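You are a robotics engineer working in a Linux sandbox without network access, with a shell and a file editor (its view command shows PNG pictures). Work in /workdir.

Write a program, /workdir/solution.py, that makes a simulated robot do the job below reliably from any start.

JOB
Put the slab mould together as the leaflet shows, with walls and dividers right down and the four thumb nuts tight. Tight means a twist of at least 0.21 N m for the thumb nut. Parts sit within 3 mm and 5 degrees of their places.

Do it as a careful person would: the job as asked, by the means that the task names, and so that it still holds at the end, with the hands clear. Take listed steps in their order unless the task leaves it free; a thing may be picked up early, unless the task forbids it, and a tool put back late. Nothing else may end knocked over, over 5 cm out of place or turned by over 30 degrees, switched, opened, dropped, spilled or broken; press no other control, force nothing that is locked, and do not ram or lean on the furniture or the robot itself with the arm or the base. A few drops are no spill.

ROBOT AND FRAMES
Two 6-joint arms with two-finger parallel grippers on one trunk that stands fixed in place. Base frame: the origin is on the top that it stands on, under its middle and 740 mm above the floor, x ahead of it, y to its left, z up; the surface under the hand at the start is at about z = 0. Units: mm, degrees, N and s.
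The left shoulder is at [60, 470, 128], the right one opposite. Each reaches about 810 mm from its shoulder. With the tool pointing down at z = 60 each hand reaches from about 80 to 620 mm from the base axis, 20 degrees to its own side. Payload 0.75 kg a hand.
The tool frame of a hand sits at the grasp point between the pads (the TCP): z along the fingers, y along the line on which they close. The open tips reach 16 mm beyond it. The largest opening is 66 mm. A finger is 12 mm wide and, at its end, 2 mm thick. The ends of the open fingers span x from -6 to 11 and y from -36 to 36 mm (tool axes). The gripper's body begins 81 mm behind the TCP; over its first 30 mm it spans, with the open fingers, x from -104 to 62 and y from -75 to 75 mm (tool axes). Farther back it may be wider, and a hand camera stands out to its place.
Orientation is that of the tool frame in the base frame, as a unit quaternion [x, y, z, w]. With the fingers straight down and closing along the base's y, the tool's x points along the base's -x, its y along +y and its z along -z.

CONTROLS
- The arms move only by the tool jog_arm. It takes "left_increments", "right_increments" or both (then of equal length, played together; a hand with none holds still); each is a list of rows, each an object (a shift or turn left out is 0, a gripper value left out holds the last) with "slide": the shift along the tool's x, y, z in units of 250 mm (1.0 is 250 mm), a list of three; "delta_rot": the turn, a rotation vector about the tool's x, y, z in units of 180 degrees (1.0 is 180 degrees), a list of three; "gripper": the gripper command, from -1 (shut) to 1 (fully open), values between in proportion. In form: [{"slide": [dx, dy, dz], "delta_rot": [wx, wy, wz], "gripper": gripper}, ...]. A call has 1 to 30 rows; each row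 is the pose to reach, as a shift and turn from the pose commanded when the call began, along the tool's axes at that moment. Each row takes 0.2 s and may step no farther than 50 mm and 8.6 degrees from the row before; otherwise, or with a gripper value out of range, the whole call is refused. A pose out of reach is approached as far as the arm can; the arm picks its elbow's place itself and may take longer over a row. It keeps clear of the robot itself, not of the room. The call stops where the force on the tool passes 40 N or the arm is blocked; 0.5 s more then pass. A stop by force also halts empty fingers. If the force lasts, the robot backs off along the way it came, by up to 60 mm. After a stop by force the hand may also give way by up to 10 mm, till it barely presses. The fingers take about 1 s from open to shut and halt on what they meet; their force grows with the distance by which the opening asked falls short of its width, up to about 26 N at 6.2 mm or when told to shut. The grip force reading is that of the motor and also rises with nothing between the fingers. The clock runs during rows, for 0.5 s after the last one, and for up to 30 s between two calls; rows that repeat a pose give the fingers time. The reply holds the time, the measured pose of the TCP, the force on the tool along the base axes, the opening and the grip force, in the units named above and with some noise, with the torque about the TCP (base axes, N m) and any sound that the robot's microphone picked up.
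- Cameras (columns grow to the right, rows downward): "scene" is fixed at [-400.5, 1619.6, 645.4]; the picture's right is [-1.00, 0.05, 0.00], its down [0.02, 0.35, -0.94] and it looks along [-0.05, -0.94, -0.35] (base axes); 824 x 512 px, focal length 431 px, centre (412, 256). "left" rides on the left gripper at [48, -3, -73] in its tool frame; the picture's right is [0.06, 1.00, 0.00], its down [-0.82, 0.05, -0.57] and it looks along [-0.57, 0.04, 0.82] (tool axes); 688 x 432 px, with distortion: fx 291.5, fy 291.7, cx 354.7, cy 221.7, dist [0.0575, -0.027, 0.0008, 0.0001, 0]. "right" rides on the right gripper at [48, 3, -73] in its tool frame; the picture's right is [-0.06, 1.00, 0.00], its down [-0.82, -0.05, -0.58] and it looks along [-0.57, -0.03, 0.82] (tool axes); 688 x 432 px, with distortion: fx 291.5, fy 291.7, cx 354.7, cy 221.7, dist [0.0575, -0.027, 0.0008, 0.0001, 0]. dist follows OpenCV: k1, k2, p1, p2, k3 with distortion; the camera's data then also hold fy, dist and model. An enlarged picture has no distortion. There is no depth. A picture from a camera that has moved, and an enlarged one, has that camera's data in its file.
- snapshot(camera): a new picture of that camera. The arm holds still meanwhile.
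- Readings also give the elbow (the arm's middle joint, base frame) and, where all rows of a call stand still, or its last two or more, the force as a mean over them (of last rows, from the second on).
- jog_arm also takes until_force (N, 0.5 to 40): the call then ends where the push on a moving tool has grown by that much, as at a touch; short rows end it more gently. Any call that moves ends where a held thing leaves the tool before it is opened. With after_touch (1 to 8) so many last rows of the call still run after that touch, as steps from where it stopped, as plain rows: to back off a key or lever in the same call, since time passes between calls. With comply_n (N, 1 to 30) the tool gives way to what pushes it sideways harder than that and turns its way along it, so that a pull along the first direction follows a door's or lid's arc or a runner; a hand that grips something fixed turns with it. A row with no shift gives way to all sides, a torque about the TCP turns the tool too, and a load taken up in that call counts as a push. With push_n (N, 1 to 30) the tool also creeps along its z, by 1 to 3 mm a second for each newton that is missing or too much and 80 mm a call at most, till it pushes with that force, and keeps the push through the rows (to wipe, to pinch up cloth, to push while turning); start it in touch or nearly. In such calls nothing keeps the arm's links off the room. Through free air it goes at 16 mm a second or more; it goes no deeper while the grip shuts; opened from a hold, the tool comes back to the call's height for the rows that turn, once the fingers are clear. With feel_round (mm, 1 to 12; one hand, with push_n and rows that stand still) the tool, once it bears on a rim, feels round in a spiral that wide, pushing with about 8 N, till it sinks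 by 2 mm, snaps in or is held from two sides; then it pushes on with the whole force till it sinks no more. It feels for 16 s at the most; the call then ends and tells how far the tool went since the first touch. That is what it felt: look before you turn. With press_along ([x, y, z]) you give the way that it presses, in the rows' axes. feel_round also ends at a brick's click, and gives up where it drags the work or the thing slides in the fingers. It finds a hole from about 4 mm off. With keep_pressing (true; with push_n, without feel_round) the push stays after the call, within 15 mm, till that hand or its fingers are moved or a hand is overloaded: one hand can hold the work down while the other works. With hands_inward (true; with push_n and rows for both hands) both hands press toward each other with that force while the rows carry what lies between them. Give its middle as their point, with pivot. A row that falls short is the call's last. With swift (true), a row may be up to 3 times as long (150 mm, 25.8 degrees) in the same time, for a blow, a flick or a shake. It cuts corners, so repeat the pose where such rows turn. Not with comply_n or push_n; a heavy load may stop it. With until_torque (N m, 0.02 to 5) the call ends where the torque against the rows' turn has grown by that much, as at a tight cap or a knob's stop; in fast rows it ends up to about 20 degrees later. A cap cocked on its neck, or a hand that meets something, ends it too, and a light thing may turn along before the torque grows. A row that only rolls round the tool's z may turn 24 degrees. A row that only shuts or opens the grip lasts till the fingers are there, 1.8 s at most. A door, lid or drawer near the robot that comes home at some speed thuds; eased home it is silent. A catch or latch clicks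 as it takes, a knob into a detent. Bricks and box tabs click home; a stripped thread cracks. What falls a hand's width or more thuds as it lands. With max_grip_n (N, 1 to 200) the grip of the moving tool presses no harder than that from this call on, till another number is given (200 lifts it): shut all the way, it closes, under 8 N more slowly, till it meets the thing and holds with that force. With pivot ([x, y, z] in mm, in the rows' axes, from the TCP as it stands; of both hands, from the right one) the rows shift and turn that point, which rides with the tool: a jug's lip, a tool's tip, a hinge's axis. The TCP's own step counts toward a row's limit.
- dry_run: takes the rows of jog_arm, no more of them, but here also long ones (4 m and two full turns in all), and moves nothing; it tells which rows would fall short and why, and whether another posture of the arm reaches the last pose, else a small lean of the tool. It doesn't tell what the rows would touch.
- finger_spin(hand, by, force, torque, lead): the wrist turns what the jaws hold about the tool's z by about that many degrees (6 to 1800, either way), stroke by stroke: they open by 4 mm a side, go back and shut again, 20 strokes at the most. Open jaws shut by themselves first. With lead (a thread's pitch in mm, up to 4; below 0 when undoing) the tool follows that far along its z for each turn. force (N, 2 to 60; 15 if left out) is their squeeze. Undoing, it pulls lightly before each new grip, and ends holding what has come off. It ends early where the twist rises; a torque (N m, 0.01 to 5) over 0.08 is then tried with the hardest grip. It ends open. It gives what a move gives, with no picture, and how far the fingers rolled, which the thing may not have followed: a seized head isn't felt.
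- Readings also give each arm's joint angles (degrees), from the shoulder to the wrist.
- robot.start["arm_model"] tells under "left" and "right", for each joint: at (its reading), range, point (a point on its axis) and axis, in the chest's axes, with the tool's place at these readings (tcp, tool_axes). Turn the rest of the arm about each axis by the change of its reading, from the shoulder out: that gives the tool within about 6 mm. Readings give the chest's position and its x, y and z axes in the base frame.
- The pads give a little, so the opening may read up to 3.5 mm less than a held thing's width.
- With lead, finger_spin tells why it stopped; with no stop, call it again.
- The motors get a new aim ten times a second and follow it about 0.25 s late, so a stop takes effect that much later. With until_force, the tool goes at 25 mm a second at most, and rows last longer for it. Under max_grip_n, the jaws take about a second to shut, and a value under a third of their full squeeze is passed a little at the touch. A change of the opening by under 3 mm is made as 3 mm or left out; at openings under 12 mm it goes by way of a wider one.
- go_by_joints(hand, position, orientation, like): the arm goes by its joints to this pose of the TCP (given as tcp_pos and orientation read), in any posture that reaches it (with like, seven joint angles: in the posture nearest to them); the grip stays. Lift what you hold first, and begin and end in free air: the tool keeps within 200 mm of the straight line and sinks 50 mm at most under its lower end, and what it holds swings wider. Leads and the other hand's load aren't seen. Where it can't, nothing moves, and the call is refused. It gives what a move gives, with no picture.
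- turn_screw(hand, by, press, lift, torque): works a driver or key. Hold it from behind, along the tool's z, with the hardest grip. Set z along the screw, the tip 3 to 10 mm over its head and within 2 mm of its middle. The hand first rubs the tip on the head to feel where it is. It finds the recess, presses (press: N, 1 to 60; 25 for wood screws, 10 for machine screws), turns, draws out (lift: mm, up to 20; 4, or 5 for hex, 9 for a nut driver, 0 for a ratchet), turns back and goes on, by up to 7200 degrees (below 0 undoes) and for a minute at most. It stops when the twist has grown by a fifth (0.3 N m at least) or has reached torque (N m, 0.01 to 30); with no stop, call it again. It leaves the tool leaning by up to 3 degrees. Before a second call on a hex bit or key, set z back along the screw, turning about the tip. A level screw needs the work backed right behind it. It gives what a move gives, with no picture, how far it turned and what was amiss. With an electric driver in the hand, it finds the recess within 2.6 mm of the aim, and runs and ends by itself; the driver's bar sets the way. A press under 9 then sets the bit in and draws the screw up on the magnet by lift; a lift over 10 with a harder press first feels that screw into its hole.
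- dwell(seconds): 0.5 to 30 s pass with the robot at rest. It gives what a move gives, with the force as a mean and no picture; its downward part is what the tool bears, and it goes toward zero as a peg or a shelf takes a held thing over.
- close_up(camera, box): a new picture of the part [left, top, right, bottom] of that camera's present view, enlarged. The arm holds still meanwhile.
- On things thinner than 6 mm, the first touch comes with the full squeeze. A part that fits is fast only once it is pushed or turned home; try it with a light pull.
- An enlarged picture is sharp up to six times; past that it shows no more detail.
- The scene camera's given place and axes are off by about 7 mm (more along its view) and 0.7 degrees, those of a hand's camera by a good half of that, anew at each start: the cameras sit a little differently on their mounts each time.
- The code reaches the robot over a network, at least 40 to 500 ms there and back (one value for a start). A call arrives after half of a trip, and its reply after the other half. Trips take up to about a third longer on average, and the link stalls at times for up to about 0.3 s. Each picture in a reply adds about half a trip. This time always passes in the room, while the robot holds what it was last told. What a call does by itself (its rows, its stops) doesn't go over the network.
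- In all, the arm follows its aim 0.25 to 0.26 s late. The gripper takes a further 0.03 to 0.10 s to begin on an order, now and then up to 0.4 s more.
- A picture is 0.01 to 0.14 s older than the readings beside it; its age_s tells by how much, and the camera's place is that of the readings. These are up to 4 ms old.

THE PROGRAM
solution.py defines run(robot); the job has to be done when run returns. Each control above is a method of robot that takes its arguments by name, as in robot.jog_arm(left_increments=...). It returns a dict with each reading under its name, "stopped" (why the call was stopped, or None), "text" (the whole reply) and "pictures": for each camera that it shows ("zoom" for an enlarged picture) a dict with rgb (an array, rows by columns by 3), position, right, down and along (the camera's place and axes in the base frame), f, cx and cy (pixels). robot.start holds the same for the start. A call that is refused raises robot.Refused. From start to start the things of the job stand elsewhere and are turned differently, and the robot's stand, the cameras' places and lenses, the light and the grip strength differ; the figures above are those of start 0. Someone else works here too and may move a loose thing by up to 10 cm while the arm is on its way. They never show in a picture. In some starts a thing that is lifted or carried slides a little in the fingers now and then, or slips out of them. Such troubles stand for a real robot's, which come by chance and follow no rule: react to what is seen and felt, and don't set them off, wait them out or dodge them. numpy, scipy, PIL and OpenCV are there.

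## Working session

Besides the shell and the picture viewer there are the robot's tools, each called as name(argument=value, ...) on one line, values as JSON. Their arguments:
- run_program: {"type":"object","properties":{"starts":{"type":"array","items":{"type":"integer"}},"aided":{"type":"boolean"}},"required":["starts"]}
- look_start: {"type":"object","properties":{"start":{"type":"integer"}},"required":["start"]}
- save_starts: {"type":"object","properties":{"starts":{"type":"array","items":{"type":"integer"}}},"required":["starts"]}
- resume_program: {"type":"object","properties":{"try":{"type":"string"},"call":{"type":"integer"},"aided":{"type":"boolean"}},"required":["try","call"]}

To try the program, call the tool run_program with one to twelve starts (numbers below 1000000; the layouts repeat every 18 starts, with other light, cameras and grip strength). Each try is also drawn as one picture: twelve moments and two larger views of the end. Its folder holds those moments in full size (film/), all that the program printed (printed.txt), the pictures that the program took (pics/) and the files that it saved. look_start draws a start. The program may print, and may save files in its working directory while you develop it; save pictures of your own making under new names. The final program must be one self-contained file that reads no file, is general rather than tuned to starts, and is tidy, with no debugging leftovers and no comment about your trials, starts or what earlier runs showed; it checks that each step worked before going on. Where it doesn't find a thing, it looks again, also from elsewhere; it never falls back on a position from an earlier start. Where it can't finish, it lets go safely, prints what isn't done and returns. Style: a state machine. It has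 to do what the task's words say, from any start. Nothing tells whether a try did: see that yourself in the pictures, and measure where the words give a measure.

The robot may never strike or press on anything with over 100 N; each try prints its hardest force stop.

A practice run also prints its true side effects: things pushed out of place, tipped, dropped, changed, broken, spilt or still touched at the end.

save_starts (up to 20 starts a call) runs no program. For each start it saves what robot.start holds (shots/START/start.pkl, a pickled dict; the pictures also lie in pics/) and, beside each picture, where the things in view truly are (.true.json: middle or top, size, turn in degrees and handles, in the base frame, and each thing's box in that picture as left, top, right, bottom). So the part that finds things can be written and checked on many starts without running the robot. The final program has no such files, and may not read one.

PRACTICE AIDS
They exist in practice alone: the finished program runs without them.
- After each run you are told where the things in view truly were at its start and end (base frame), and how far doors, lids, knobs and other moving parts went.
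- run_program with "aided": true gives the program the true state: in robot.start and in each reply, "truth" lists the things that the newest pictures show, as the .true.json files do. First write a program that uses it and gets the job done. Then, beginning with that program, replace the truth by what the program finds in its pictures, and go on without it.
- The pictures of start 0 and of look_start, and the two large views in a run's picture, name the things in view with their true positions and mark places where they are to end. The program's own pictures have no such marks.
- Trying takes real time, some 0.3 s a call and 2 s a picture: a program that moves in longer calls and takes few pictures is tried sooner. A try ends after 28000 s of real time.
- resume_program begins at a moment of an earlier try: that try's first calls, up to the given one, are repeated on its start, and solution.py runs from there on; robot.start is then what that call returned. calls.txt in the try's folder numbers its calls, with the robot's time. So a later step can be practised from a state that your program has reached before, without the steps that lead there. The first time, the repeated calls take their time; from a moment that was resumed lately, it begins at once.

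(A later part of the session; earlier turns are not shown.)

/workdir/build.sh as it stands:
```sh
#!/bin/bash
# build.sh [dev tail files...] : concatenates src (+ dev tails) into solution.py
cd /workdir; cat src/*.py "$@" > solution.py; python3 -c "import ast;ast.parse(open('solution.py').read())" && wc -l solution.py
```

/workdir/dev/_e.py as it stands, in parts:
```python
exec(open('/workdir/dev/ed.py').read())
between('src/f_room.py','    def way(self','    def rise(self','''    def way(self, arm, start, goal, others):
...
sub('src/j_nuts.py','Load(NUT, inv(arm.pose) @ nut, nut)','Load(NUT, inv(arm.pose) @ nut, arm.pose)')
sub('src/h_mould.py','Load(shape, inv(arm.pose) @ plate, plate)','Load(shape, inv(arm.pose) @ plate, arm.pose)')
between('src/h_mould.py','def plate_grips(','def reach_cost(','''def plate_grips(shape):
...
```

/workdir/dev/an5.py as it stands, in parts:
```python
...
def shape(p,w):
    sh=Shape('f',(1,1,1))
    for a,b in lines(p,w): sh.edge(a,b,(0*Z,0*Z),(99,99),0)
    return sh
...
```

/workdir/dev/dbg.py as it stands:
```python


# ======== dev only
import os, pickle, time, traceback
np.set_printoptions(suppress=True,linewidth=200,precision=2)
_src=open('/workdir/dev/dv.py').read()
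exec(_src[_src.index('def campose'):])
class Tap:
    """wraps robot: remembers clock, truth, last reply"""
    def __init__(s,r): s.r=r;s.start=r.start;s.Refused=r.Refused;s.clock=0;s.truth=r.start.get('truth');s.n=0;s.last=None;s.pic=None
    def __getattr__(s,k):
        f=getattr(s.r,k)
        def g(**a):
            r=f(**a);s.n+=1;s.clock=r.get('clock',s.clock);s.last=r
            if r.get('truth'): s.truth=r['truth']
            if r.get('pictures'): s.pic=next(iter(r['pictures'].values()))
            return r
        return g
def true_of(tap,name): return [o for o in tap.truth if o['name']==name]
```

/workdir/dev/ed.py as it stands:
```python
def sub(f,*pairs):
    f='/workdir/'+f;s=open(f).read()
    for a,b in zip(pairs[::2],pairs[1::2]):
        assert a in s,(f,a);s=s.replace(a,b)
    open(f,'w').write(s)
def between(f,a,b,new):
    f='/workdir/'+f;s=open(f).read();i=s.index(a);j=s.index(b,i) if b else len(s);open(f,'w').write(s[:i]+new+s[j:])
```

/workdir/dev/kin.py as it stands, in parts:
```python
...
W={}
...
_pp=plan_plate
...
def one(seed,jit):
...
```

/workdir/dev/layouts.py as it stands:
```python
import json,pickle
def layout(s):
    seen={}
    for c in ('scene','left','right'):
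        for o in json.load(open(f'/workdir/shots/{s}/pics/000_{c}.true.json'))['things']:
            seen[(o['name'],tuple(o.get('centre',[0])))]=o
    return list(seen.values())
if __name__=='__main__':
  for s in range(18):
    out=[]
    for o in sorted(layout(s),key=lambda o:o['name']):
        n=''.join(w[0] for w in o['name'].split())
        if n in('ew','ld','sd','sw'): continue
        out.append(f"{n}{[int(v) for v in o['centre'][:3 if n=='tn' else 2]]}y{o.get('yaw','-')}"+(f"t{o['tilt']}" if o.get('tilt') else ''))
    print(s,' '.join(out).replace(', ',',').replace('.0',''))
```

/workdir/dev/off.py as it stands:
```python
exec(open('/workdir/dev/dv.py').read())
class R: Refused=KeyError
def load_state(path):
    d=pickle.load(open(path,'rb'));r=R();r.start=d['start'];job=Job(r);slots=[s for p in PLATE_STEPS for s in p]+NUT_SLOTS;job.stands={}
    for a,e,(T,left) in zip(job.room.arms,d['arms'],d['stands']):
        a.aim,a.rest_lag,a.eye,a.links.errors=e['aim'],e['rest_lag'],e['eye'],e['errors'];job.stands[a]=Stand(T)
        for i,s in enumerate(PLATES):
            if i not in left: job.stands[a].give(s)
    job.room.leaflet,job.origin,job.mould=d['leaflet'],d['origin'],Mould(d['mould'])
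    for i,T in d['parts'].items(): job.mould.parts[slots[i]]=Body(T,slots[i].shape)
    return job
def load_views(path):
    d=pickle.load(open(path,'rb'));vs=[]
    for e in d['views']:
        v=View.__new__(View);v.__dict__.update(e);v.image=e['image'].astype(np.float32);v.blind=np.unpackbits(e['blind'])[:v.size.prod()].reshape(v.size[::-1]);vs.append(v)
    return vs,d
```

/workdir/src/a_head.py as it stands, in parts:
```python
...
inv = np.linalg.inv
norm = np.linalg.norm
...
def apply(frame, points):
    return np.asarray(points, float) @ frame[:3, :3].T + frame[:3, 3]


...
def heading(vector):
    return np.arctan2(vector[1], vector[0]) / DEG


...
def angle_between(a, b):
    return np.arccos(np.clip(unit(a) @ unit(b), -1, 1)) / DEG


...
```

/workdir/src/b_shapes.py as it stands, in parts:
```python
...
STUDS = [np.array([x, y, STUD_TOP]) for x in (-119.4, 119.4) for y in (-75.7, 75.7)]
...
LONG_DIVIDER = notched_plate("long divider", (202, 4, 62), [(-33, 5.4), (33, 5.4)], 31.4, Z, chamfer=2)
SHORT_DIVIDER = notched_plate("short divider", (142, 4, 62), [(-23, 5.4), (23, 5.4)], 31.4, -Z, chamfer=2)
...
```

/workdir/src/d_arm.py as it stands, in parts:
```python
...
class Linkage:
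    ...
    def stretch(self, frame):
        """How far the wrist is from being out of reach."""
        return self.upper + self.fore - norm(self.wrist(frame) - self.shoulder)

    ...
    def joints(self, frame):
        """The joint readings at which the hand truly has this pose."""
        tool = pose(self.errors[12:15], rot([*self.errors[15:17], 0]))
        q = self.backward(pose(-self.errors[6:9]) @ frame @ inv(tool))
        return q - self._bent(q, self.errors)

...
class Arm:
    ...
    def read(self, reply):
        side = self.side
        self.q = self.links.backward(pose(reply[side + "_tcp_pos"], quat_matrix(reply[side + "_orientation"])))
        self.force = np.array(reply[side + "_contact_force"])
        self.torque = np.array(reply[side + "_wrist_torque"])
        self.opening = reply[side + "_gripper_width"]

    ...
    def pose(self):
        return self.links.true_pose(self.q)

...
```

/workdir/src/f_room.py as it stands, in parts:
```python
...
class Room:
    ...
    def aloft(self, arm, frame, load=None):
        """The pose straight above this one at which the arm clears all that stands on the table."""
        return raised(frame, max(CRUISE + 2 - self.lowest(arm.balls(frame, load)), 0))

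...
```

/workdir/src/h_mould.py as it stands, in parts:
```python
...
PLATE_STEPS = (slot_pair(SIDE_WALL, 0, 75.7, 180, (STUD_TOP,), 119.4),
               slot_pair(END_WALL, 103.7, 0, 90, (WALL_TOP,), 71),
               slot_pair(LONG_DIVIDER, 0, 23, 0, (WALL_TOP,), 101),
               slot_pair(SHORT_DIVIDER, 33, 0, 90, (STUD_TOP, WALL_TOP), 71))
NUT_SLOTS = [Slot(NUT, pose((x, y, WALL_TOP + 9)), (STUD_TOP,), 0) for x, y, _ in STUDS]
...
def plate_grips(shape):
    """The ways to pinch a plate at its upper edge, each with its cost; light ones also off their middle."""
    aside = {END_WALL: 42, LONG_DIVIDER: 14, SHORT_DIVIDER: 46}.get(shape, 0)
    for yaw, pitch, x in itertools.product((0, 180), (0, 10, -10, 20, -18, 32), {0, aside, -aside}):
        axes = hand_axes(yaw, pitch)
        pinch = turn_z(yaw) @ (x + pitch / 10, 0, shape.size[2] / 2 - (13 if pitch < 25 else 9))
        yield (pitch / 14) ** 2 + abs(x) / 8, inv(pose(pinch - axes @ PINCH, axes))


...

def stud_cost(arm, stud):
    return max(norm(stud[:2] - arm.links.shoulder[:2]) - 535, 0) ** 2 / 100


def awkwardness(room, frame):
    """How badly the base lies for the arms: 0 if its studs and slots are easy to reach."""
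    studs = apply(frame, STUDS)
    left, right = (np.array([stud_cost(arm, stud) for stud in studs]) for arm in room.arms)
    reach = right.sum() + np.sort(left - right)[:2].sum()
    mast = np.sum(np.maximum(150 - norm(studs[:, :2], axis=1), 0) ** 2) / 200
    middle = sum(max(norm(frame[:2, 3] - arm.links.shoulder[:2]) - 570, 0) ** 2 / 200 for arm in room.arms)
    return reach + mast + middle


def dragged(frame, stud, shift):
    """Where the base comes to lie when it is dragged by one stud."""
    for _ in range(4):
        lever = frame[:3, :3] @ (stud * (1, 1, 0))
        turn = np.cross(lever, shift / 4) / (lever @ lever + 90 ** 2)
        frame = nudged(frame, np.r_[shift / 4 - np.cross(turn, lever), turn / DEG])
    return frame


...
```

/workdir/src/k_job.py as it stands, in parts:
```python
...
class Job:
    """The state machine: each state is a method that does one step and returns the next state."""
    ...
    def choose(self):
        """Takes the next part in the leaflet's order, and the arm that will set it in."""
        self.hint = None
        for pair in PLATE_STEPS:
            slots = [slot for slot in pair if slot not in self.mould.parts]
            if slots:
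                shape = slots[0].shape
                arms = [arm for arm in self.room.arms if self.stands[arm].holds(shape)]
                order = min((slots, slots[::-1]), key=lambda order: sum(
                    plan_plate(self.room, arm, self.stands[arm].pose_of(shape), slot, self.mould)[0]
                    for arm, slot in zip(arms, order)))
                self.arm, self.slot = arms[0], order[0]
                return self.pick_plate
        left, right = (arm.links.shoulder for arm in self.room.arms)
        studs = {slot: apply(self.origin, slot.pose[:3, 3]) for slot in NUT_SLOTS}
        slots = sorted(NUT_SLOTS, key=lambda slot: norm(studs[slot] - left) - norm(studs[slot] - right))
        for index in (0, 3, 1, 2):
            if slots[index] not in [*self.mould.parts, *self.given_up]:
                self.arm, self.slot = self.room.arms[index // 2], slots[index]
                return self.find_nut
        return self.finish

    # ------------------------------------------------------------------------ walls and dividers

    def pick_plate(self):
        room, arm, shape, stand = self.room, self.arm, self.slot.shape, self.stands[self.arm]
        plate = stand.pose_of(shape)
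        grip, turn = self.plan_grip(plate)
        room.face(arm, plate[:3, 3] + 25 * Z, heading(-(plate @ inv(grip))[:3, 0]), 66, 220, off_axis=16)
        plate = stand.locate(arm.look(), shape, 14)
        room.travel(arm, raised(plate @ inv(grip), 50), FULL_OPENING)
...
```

```bash
cd /workdir; cat > /tmp/l10.py <<'EOF'
import sys
src=open('/workdir/dev/kin.py').read().split("if __name__=='__main__':\n    for seed")[0]
exec(src)
_pg=Job.plan_grip
def pg(self,plate):
    if self.slot.shape in (SHORT_DIVIDER,LONG_DIVIDER) and self.arm.side=='right' and not self.setbacks[self.slot]:
        cost,load,turn=_pp(self.room,self.arm,plate,self.slot,self.mould);m=self.mould.pose
        p=apply(m,self.slot.pose[:3,3]);print(self.slot.shape.name,'slot',p.round(),round(norm(p[:2]-self.arm.links.shoulder[:2])),'cost',cost,'mould',m[:2,3].round(),round(heading(m[:3,0])),'awk',awkwardness(self.room,m),'stand',self.stands[self.arm].body.pose[:2,3].round())
        if load:
            h=m@self.slot.pose@turn@inv(load.grip);print('  stretch',self.arm.links.stretch(h),self.arm.links.stretch(self.room.aloft(self.arm,h,load)),self.arm.links.joints(h).round(),inv(load.grip)[:3,3].round(),angle_between(h[:3,2],-Z))
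    return _pg(self,plate)
Job.plan_grip=pg
one(10,0);one(28,1);one(64,1);one(82,1);one(46,1)
L=W['job'].room.arms[1].links;print(L.upper,L.fore,L.hand,L.crank,L.limits,L.shoulder)
EOF
python3 /tmp/l10.py
```

```text
long divider slot [269. 103.  51.] 610 cost 3.8396344364161177 mould [292. 103.] -90 awk 13.000659408464987 stand [ 330. -168.]
  stretch 54.15488555321451 28.2981315072916 [ 67.  42.  58.   6.  62. -27.] [-12.   0.  26.] 19.999999999999993
short divider slot [292.  70.  51.] 587 cost 7.9263586224651785 mould [292. 103.] -90 awk 13.000659408464987 stand [ 330. -168.]
  stretch 37.87361515738712 14.743371131305366 [ 77.  49.  49. -34.  76.  81.] [ 1.  0. 30.] 32.0
10 L10 done 12 drag [-22. -13.   9.] plate 8 nut 7 turns 1 sweep 300 gap  mould    7s
long divider slot [289. 124.  51.] 637 cost 5.224489795918367 mould [312. 122.] -96 awk 34.01469889538443 stand [ 349. -156.]
  stretch 55.66288394111757 31.815462689397464 [ 66.  42.  60.  13.  47. -26.] [ 1.  0. 30.] 31.999999999999986
short divider slot [316. 155.  51.] 675 cost inf mould [312. 122.] -96 awk 34.01469889538443 stand [ 349. -156.]
28 L10 done 7 drag [-16.  -3.  -5.] plate 5 nut 0 turns 0 sweep 999 gap  mould (3, 'insert_plate side wall')  {'pick_plate short divider: the short divider or its place is out of reach': 9} 4s
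long divider slot [278. 112.  51.] 621 cost 5.224489795918367 mould [300. 109.] -97 awk 16.83011122458383 stand [ 313. -163.]
  stretch 71.64382870492977 47.11398063084869 [ 67.  39.  65.  14.  44. -23.] [ 1.  0. 30.] 31.999999999999986
short divider slot [304. 142.  51.] 659 cost inf mould [300. 109.] -97 awk 16.83011122458383 stand [ 313. -163.]
64 L10 done 7 drag [-31.  -7.  15.] plate 5 nut 0 turns 0 sweep 999 gap  mould   {'pick_plate short divider: the short divider or its place is out of reach': 9} 4s
long divider slot [306. 111.  51.] 630 cost 5.224489795918367 mould [328. 108.] -97 awk 27.581331260598613 stand [ 339. -164.]
  stretch 61.50025707701877 37.40791787197759 [ 63.  40.  64.  15.  47. -30.] [ 1.  0. 30.] 31.999999999999986
short divider slot [332. 141.  51.] 669 cost inf mould [328. 108.] -97 awk 27.581331260598613 stand [ 339. -164.]
82 L10 done 7 drag [ -5. -17.  10.] plate 5 nut 0 turns 0 sweep 999 gap  mould   {'pick_plate short divider: the short divider or its place is out of reach': 9} 4s
long divider slot [308.  87.  51.] 610 cost 2.7647401649821832 mould [330.  86.] -92 awk 14.588343638769208 stand [ 348. -178.]
  stretch 40.89383116211525 15.617669891720197 [ 62.  44.  54.   8.  62. -30.] [ 2.  0. 26.] 19.999999999999993
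short divider slot [329.  53.  51.] 588 cost 5.729023013782334 mould [330.  86.] -92 awk 14.588343638769208 stand [ 348. -178.]
  stretch 39.98575986719027 16.77258461584529 [ 72.  46.  54. -33.  72.  79.] [ 1.  0. 30.] 31.999999999999986
46 L10 done 12 drag [  0. -20.  13.] plate 6 nut 3 turns 1 sweep 300 gap  mould    6s
305.84867173162615 300.0610104628724 199.73217066862316 11.225390943897487 [[-175.  175.]
 [-104.   70.]
 [   2.  178.]
 [-175.  175.]
 [-105.  126.]
 [-175.  175.]] [  60. -470.  128.]
```

```bash
cd /workdir; python3 - <<'EOF'
exec(open('/workdir/dev/ed.py').read())
between('src/k_job.py',"        left, right = (arm.links.shoulder for arm in self.room.arms)\n","    # ------------------------------------------------------------------------ walls and dividers",
'''        slots = [slot for slot in NUT_SLOTS if slot not in [*self.mould.parts, *self.given_up]]
        if not slots:
            return self.finish
        self.arm = self.room.arms[len(slots) % 2]
        studs = {slot: apply(self.mould.pose, slot.pose[:3, 3]) for slot in slots}
        self.slot = min(slots, key=lambda slot: stud_cost(self.arm, studs[slot]) - stud_cost(self.arm.partner, studs[slot]))
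        return self.find_nut

''')
between('src/h_mould.py',"def stud_cost(arm, stud):","def dragged(",
'''def stud_cost(arm, stud):
    """Grows slowly with a point's distance from the shoulder, and fast toward the end of the arm's reach."""
    distance = norm(stud[:2] - arm.links.shoulder[:2])
    return max(distance - 535, 0) ** 2 / 100 + distance / 5000


def awkwardness(room, frame):
    """How badly the base lies for the arms: about 0 if its studs and slots are easy to reach."""
    studs = apply(frame, STUDS)
    left, right = (np.array([stud_cost(arm, stud) for stud in studs]) for arm in room.arms)
    cost = right.sum() + np.sort(left - right)[:2].sum()
    for arm, pair in itertools.product(room.arms, PLATE_STEPS[2:]):
        cost += 2 * min(stud_cost(arm, apply(frame @ slot.pose, X * lean)) for slot in pair for lean in (90, -90))
    return cost + np.sum(np.maximum(150 - norm(studs[:, :2], axis=1), 0) ** 2) / 200


''')
sub('src/h_mould.py',"(0, 10, -10, 20, -18, 32), {0, aside, -aside}","(0, 10, -10, 20, -18, 32, 42), {0, aside, -aside}")
EOF
sed -i 's/^one(10,0).*/one(10,0);one(28,1);one(64,1);one(82,1);one(46,1)/' /tmp/l10.py; time python3 /tmp/l10.py
```

```text
long divider slot [269. 103.  51.] 610 cost 3.8396344364161177 mould [292. 103.] -90 awk 13.385698574200216 stand [ 330. -168.]
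  stretch 54.15488555321451 28.2981315072916 [ 67.  42.  58.   6.  62. -27.] [-12.   0.  26.] 19.999999999999993
short divider slot [292.  70.  51.] 587 cost 7.9263586224651785 mould [292. 103.] -90 awk 13.385698574200216 stand [ 330. -168.]
  stretch 37.87361515738712 14.743371131305366 [ 77.  49.  49. -34.  76.  81.] [ 1.  0. 30.] 32.0
10 L10 done 12 drag [-22. -13.   9.] plate 8 nut 7 turns 1 sweep 300 gap  mould    8s
long divider slot [282. 117.  51.] 627 cost 5.224489795918367 mould [305. 116.] -92 awk 45.1067205334686 stand [ 349. -156.]
  stretch 62.65185716416386 38.510617745354466 [ 65.  40.  63.  16.  47. -32.] [ 1.  0. 30.] 32.0
short divider slot [304.  83.  51.] 604 cost 14.180780613594363 mould [305. 116.] -92 awk 45.1067205334686 stand [ 349. -156.]
  stretch 28.101389068253866 8.282472690318059 [ 78.  52.  45. -42.  78.  85.] [ 1.  0. 30.] 42.0
28 L10 done 12 drag [-23.  -9.  -1.] plate 14 nut 3 turns 1 sweep 300 gap  mould (-1, 'insert_plate short divider')   7s
long divider slot [311.  98.  51.] 621 cost 5.224489795918367 mould [334.  96.] -95 awk 31.11096513923453 stand [ 313. -163.]
  stretch 69.00771271063593 44.593052548872606 [ 63.  39.  63.  18.  46. -30.] [ 1.  0. 30.] 31.999999999999986
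short divider slot [331.  63.  51.] 598 cost 12.405138868471795 mould [334.  96.] -95 awk 31.11096513923453 stand [ 313. -163.]
  stretch 33.982740456184615 13.966877000930822 [ 76.  51.  46. -40.  76.  88.] [ 1.  0. 30.] 42.0
64 L10 done 12 drag [  2. -21.  17.] plate 12 nut 2 turns 1 sweep 300 gap  mould (-1, 'insert_plate short divider')   7s
long divider slot [283. 119.  51.] 630 cost 5.224489795918367 mould [306. 118.] -92 awk 51.06032253053081 stand [ 339. -164.]
  stretch 60.36003263408679 36.315919924789 [ 65.  40.  64.  17.  48. -35.] [ 1.  0. 30.] 31.999999999999986
short divider slot [305.  85.  51.] 607 cost 12.334352430441285 mould [306. 118.] -92 awk 51.06032253053081 stand [ 339. -164.]
  stretch 26.126839539348907 6.3731924196264345 [ 78.  51.  47. -42.  78.  84.] [ 1.  0. 30.] 42.00000000000001
82 L10 done 12 drag [-28.  -6.  15.] plate 12 nut 8 turns 1 sweep 300 gap  mould (-1, 'insert_plate short divider')   7s
long divider slot [301.  84.  51.] 604 cost 2.284345468445577 mould [324.  86.] -87 awk 9.994846396161053 stand [ 348. -178.]
  stretch 41.67922545965655 16.26743726363054 [ 62.  44.  55.   9.  65. 145.] [ 3.  0. 25.] 17.999999999999986
short divider slot [325.  53.  51.] 586 cost 4.732831067386254 mould [324.  86.] -87 awk 9.994846396161053 stand [ 348. -178.]
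  stretch 32.46194178395456 7.441404270042426 [  68.   47.   50.  -18.   75. -114.] [ 3.  0. 25.] 17.999999999999986
46 L10 done 12 drag [ -7. -20.  19.] plate 5 nut 3 turns 1 sweep 300 gap  mould    7s
305.84867173162615 300.0610104628724 199.73217066862316 11.225390943897487 [[-175.  175.]
 [-104.   70.]
 [   2.  178.]
 [-175.  175.]
 [-105.  126.]
 [-175.  175.]] [  60. -470.  128.]
real	0m36.392s
user	0m36.257s
sys	0m0.049s
```

```bash
cd /workdir; (python3 dev/kin.py 0 18 0 > /tmp/k1.txt 2>&1 & python3 dev/kin.py 19 42 1 > /tmp/k2.txt 2>&1; wait); cat /tmp/k1.txt /tmp/k2.txt | cut -c1-250; python3 dev/lint.py; cat dev/d_log.py
```

```text
0 L0 done 12 drag [0. 0. 0.] plate 2 nut 13 turns 4 sweep 300 gap  mould    9s
1 L1 done 12 drag [-1. 25. 13.] plate 1 nut 0 turns 0 sweep 300 gap  mould    7s
2 L2 done 12 drag [0. 0. 0.] plate 0 nut 0 turns 0 sweep 190 gap  mould    7s
3 L3 done 12 drag [0. 0. 0.] plate 1 nut 13 turns 2 sweep 300 gap  mould    8s
4 L4 done 12 drag [-32. -17. -10.] plate 0 nut 3 turns 1 sweep 200 gap  mould    7s
5 L5 done 12 drag [-21.   2.  17.] plate 1 nut 3 turns 1 sweep 210 gap  mould    7s
6 L6 done 12 drag [ -9. -21.  -9.] plate 1 nut 13 turns 3 sweep 300 gap  mould    9s
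7 L7 done 12 drag [ 8. -4. -8.] plate 0 nut 9 turns 1 sweep 200 gap  mould    7s
8 L8 done 12 drag [ -9. -23.  -9.] plate 1 nut 0 turns 0 sweep 210 gap  mould    7s
9 L9 done 12 drag [0. 0. 0.] plate 1 nut 13 turns 2 sweep 300 gap  mould    8s
10 L10 done 12 drag [-22. -13.   9.] plate 8 nut 7 turns 1 sweep 300 gap  mould    7s
11 L11 done 12 drag [ 31.  17. -10.] plate 0 nut 2 turns 2 sweep 200 gap  mould    8s
12 L12 done 12 drag [0. 0. 0.] plate 0 nut 14 turns 2 sweep 200 gap  mould    9s
13 L13 done 12 drag [0. 0. 0.] plate 1 nut 14 turns 3 sweep 300 gap  mould    9s
14 L14 done 12 drag [30. -7. 15.] plate 1 nut 14 turns 3 sweep 200 gap  mould    9s
15 L15 done 12 drag [0. 0. 0.] plate 0 nut 3 turns 2 sweep 300 gap  mould    7s
16 L16 done 12 drag [ 25. -13.  -1.] plate 1 nut 1 turns 0 sweep 200 gap  mould    8s
17 L17 done 12 drag [  0. -12.  11.] plate 1 nut 1 turns 2 sweep 230 gap  mould    8s
19 L1 done 12 drag [-19.  30.   5.] plate 1 nut 0 turns 0 sweep 240 gap  mould    7s
20 L2 done 12 drag [0. 0. 0.] plate 0 nut 0 turns 0 sweep 190 gap  mould    7s
21 L3 done 12 drag [0. 0. 0.] plate 1 nut 3 turns 1 sweep 300 gap  mould    7s
22 L4 done 12 drag [0. 0. 0.] plate 1 nut 3 turns 1 sweep 300 gap  mould    7s
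23 L5 done 12 drag [-26.  31.  13.] plate 3 nut 3 turns 1 sweep 250 gap (7, 'start_nut thumb nut') mould    7s
24 L6 done 12 drag [ -9. -22.  -9.] plate 1 nut 13 turns 3 sweep 200 gap  mould    8s
25 L7 done 12 drag [0. 0. 0.] plate 0 nut 2 turns 1 sweep 180 gap  mould    7s
26 L8 done 12 drag [0. 0. 0.] plate 1 nut 0 turns 0 sweep 300 gap  mould    7s
27 L9 done 12 drag [-18.  26.   7.] plate 1 nut 13 turns 2 sweep 300 gap  mould    8s
28 L10 done 12 drag [-23.  -9.  -1.] plate 14 nut 3 turns 1 sweep 300 gap  mould (-1, 'insert_plate short divider')   7s
29 L11 done 12 drag [ 29.   7. -15.] plate 0 nut 3 turns 2 sweep 180 gap  mould    7s
30 L12 done 12 drag [0. 0. 0.] plate 0 nut 16 turns 2 sweep 190 gap  mould    8s
31 L13 done 12 drag [0. 0. 0.] plate 2 nut 14 turns 3 sweep 300 gap  mould    8s
32 L14 done 12 drag [ 36. -21.  12.] plate 0 nut 14 turns 3 sweep 180 gap  mould    9s
33 L15 done 12 drag [0. 0. 0.] plate 0 nut 3 turns 2 sweep 300 gap  mould    8s
34 L16 done 12 drag [ 38. -16.   8.] plate 0 nut 0 turns 0 sweep 190 gap  mould    8s
35 L17 done 12 drag [0. 0. 0.] plate 1 nut 1 turns 2 sweep 220 gap  mould    8s
36 L0 done 12 drag [-24. -15.  -2.] plate 0 nut 13 turns 3 sweep 220 gap  mould    9s
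37 L1 done 12 drag [-26.  32.  13.] plate 1 nut 0 turns 0 sweep 240 gap (7, 'start_nut thumb nut') mould    7s
38 L2 done 12 drag [26. 14. -8.] plate 1 nut 0 turns 0 sweep 300 gap  mould    7s
39 L3 done 12 drag [0. 0. 0.] plate 1 nut 3 turns 1 sweep 200 gap  mould    7s
40 L4 done 12 drag [-24. -15.  16.] plate 0 nut 3 turns 1 sweep 210 gap  mould    7s
41 L5 done 12 drag [-41.  11.  17.] plate 1 nut 3 turns 1 sweep 220 gap  mould    7s
stored only {'force'}
unknown attrs {'least_support', 'ERROR_SPREAD', 'half_span', 'DIRECTIONS', 'shape'}
long 1318 121 if other.shape in (SIDE_WALL, END_WALL) and other 
long 1597 122 spread = spread_of(expected, (slide, across, slide
long 1892 123 gaps = np.min([marks[:, 2], box_gaps(marks, self.t
long 1898 124 return cost + links.strain(self.room.aloft(self.ar
long 2232 124 self.slot = min(slots, key=lambda slot: stud_cost(
LOG=open('log.txt','w');SHOTS=[]
def log(*a): print('%4.0f'%TAP.clock,*a,file=LOG,flush=True)
fm=lambda v,p=1:' '.join('%.*f'%(p,x) for x in np.ravel(v))
def jpg(name,im): SHOTS.append(1);cv2.imwrite(f'{len(SHOTS):03d}_{TAP.clock:.0f}_{name}.jpg',im,[1,80])
_obs=Placement.observe
def _observe(self,count):
    keep=[];_v=self.views
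    def vs(c): r=_v(c);keep.extend(r);return r
    self.views=vs
    try:
        self.expect();pre=self.miss();m=_obs(self,count)
        log(f' obs{len(keep)} s{self.support:.2f}',fm(m[0]),'|',fm(m[1]),'Fz %.0f'%self.arm.force[2],'su',fm((m-pre).ravel()[[0,1,4,2,5]]))
        return m
    finally:
        del self.views
        for v in keep[-2:]: jpg('o',draw(v,[self.part,*self.mould.bodies],[self.part,*self.mould.bodies,self.hand()]))
Placement.observe=_observe
_reg=Mould.register
def _register(self,view,blockers=(),*a,**k):
    try: return _reg(self,view,blockers,*a,**k)
    except Trouble:
        w=view.pose;view.pose=inv(self.pose)@w;jpg('regfail',draw(view,self.bodies,[*self.bodies,*blockers]));view.pose=w;raise
Mould.register=_register
_loc=Stand.locate
def _locate(self,view,shape,slack):
    try:
        p=_loc(self,view,shape,slack);jpg('stand',draw(view,[Body(p,shape)]));return p
    except Trouble: jpg('standfail',draw(view,[self.body]));raise
Stand.locate=_locate
_steer=Arm.steer
def steer(self,goal,point,lever,**k):
    n=TAP.n;_steer(self,goal,point,lever,**k)
    S=self.slopes(point)[:,[0,1,4,5]];w=difference(goal@pose(point),self.pose@pose(point))[[0,1,2,5]];st=np.linalg.solve(S,w);st[1]=0
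    log(' steer',fm(S@st*(1,1,0,lever*DEG),2),'h %.1f'%-w[2],'in',TAP.n-n)
Arm.steer=steer
_wig=Arm.wiggle
def wiggle(self,p,r,l): log(' wiggle',r);STAT['wiggle']+=1;_wig(self,p,r,l)
Arm.wiggle=wiggle
STAT=Counter();CUR=['']
_res=Arm.resume
def resume(self,r,a):
    if r.get('stopped') or 'reach' in r['text']: log(' STOP',self.side,r.get('stopped'),fm(self.pose[:3,3],0),[l for l in r['text'].split('\n') if 'reach' in l])
    _res(self,r,a)
Arm.resume=resume
def _run(self,state=None):
    state=state or self.look_round;last=None
    while state:
        if state.__name__ not in('turn_down','regrip_nut','take_nut','release_plate'): log('==',state.__name__,self.arm.side if self.arm else '',self.slot.shape.name if self.slot else '','call',TAP.n)
        last=state
        try: state=state()
        except self.troubles as t:
            log('TROUBLE',repr(t),[f'{f.name}:{f.lineno}' for f in traceback.extract_tb(t.__traceback__)][1:]);state=self.recover(state,t);isinstance(t,Slipped) and scene('slip')
        if state and not any(a.load for a in self.room.arms) and state.__name__=='choose': save(self)
Job.run=_run
def save(job):
    M=job.mould;slots=[s for p in PLATE_STEPS for s in p]+NUT_SLOTS
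    pickle.dump(dict(start={k:v for k,v in START.items()},arms=[{k:getattr(a,k) for k in('aim','rest_lag','eye')}|{'errors':a.links.errors} for a in job.room.arms],leaflet=job.room.leaflet,origin=job.origin,mould=M.pose,
      parts={slots.index(s):b.pose for s,b in M.parts.items()},stands=[(job.stands[a].body.pose,[PLATES.index(p[0]) for p in job.stands[a].body.parts]) for a in job.room.arms]),open(f'state_{TAP.n}.pkl','wb'))
def restore(robot,path):
    global TAP,START
    d=pickle.load(open(path,'rb'));now=robot.start;START=d['start'];TAP=Tap(robot);TAP.start=START;job=Job(TAP);TAP.clock=now.get('clock',0)
    slots=[s for p in PLATE_STEPS for s in p]+NUT_SLOTS;job.stands={}
    for a,e,(T,left) in zip(job.room.arms,d['arms'],d['stands']):
        a.aim,a.rest_lag,a.eye,a.links.errors=e['aim'],e['rest_lag'],e['eye'],e['errors'];a.take(TAP.dwell(seconds=.5));job.stands[a]=Stand(T)
        for i,s in enumerate(PLATES):
            if i not in left: job.stands[a].give(s)
    job.room.leaflet,job.origin,job.mould=d['leaflet'],d['origin'],Mould(d['mould'])
    for i,T in d['parts'].items(): job.mould.parts[slots[i]]=Body(T,slots[i].shape)
    return job
desc=lambda T:'%s t%.0f h%.0f'%(fm(T[:3,3],0),angle_between(T[:3,2],Z),heading(T[:3,2]))
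def crop(v,n,size=240):
    s=size/v.span(n.pose[:3,3],70);im=draw(v,[n],scale=s,flip=False);c=((v.project(n.pose[:3,3])[0]+.5)*s)
    return cv2.getRectSubPix(im,(size,size),tuple(map(float,c)))[::-1,::-1].copy()
def tnut(p):
    n=[o for o in TAP.truth or [] if o['name']=='thumb nut' and norm(o['centre']-p[:3])<40]
    return [(o['centre'],o['tilt']) for o in n]
def dump(name,views,**k):
    pickle.dump(dict(views=[dict(image=v.image.astype(np.float16),pose=v.pose.copy(),focal=v.focal,centre=v.centre,lens=v.lens,size=v.size,blind=np.packbits(v.blind)) for v in views],truth=TAP.truth,**k),open(f'{name}_{TAP.n}.pkl','wb'))
_match=match_nut;SCORE=[0]
def match_nut(*a): r=_match(*a);SCORE[0]=r[0];return r
_read=read_nut
def read_nut(views,centre):
    if TAP.truth: dump('read',views,centre=centre)
    try: T=_read(views,centre)
    except Lost: log(' read FAIL %.0f'%SCORE[0],fm(centre,0),tnut(centre));jpg('readfail',np.hstack([crop(v,Body(pose(centre),NUT)) for v in views]));raise
    n=Body(T,NUT);log(' read %.0f s%.2f'%(SCORE[0],Fit(views,[n],{}).support(n)),desc(T),tnut(T[:3,3]));jpg('read',np.hstack([crop(v,n) for v in views]));return T
_fol=follow_nut
def follow_nut(view,frame,reach):
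    try: T=_fol(view,frame,reach)
    except Lost: log(' follow FAIL %.0f'%SCORE[0],tnut(frame[:3,3]));jpg('followfail',crop(view,Body(frame,NUT)));raise
    n=Body(T,NUT);log(' follow %.0f s%.2f'%(SCORE[0],Fit([view],[n],{}).support(n)),fm((T-frame)[:2,3]));jpg('follow',crop(view,n));return T
_take=NutYard.take
def take(self,nut,hand,exact):
    _take(self,nut,hand,exact);g=self.arm.load.grip
    log(' took pitch %.0f'%(np.arcsin(-hand[2,0])/DEG),'yaw %.0f'%heading(-hand[:3,0]),'off',fm((g-inv(hand)@nut)[:3,3]),'w',self.arm.opening)
NutYard.take=take
def wrapm(cls,name,f):
    old=getattr(cls,name)
    def new(self,*a,**k): n=TAP.n;r=old(self,*a,**k);f(self,r,TAP.n-n);return r
    setattr(cls,name,new)
wrapm(NutPlacement,'stroke',lambda s,r,n:log(' stroke',r,'turned %.0f'%s.turned,'F',fm(s.arm.force,0),'Tz %.2f'%s.arm.torque[2],'w',s.arm.opening,'dz %.1f'%(s.arm.pose[2,3]-s.part.pose[2,3])))
wrapm(NutPlacement,'off_centre',lambda s,r,n:log(' off',fm(r),'at',fm(s.part.pose[:2,3])))
wrapm(NutPlacement,'tighten',lambda s,r,n:log(' tighten %.2f drag %.2f'%(s.twist,np.median(s.drags)),'in',n,'grip',TAP.last[s.arm.side+'_grasp_force']))
wrapm(NutPlacement,'inspect',lambda s,r,n:log(' inspect %.1f'%r,tnut(apply(s.mould.pose,s.slot.pose[:3,3]))))
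_meas=Mould.measure
def measure(self,views,part,*a):
    r=_meas(self,views,part,*a)
    if len(a)==2: jpg('insp',draw(views[0],[part,*self.bodies]))
    return r
Mould.measure=measure
_sl=survey_leaflet
def survey_leaflet(s,b):
    T=_sl(s,b);o=[o for o in TAP.truth or [] if 'leaflet' in o['name']];l=Body(T,LEAFLET)
    log(' leaflet s%.2f'%Fit([x.view for x in s if x.body is b],[l],{}).support(l),[(fm(apply(inv(T),o['centre']),0),round(heading(T[:3,0])-90-o['yaw'])) for o in o]);return T
def scene(tag):
    r=TAP.close_up(camera='scene',box=[110,170,350,320]);jpg(tag,next(iter(r['pictures'].values()))['rgb'][...,::-1])
    log('  truth',[(o['name'][:5],fm(o['centre'],0),o.get('tilt')) for o in TAP.truth or [] if 'leaf' not in o['name']])
def run(robot):
    global TAP,START
    START=robot.start;TAP=Tap(robot);Job(TAP).run();log('END',dict(STAT),'cpu %.0f'%time.process_time())
```

```bash
cd /workdir; ./build.sh dev/dbg.py dev/d_log.py
```

```text
2502 solution.py
```

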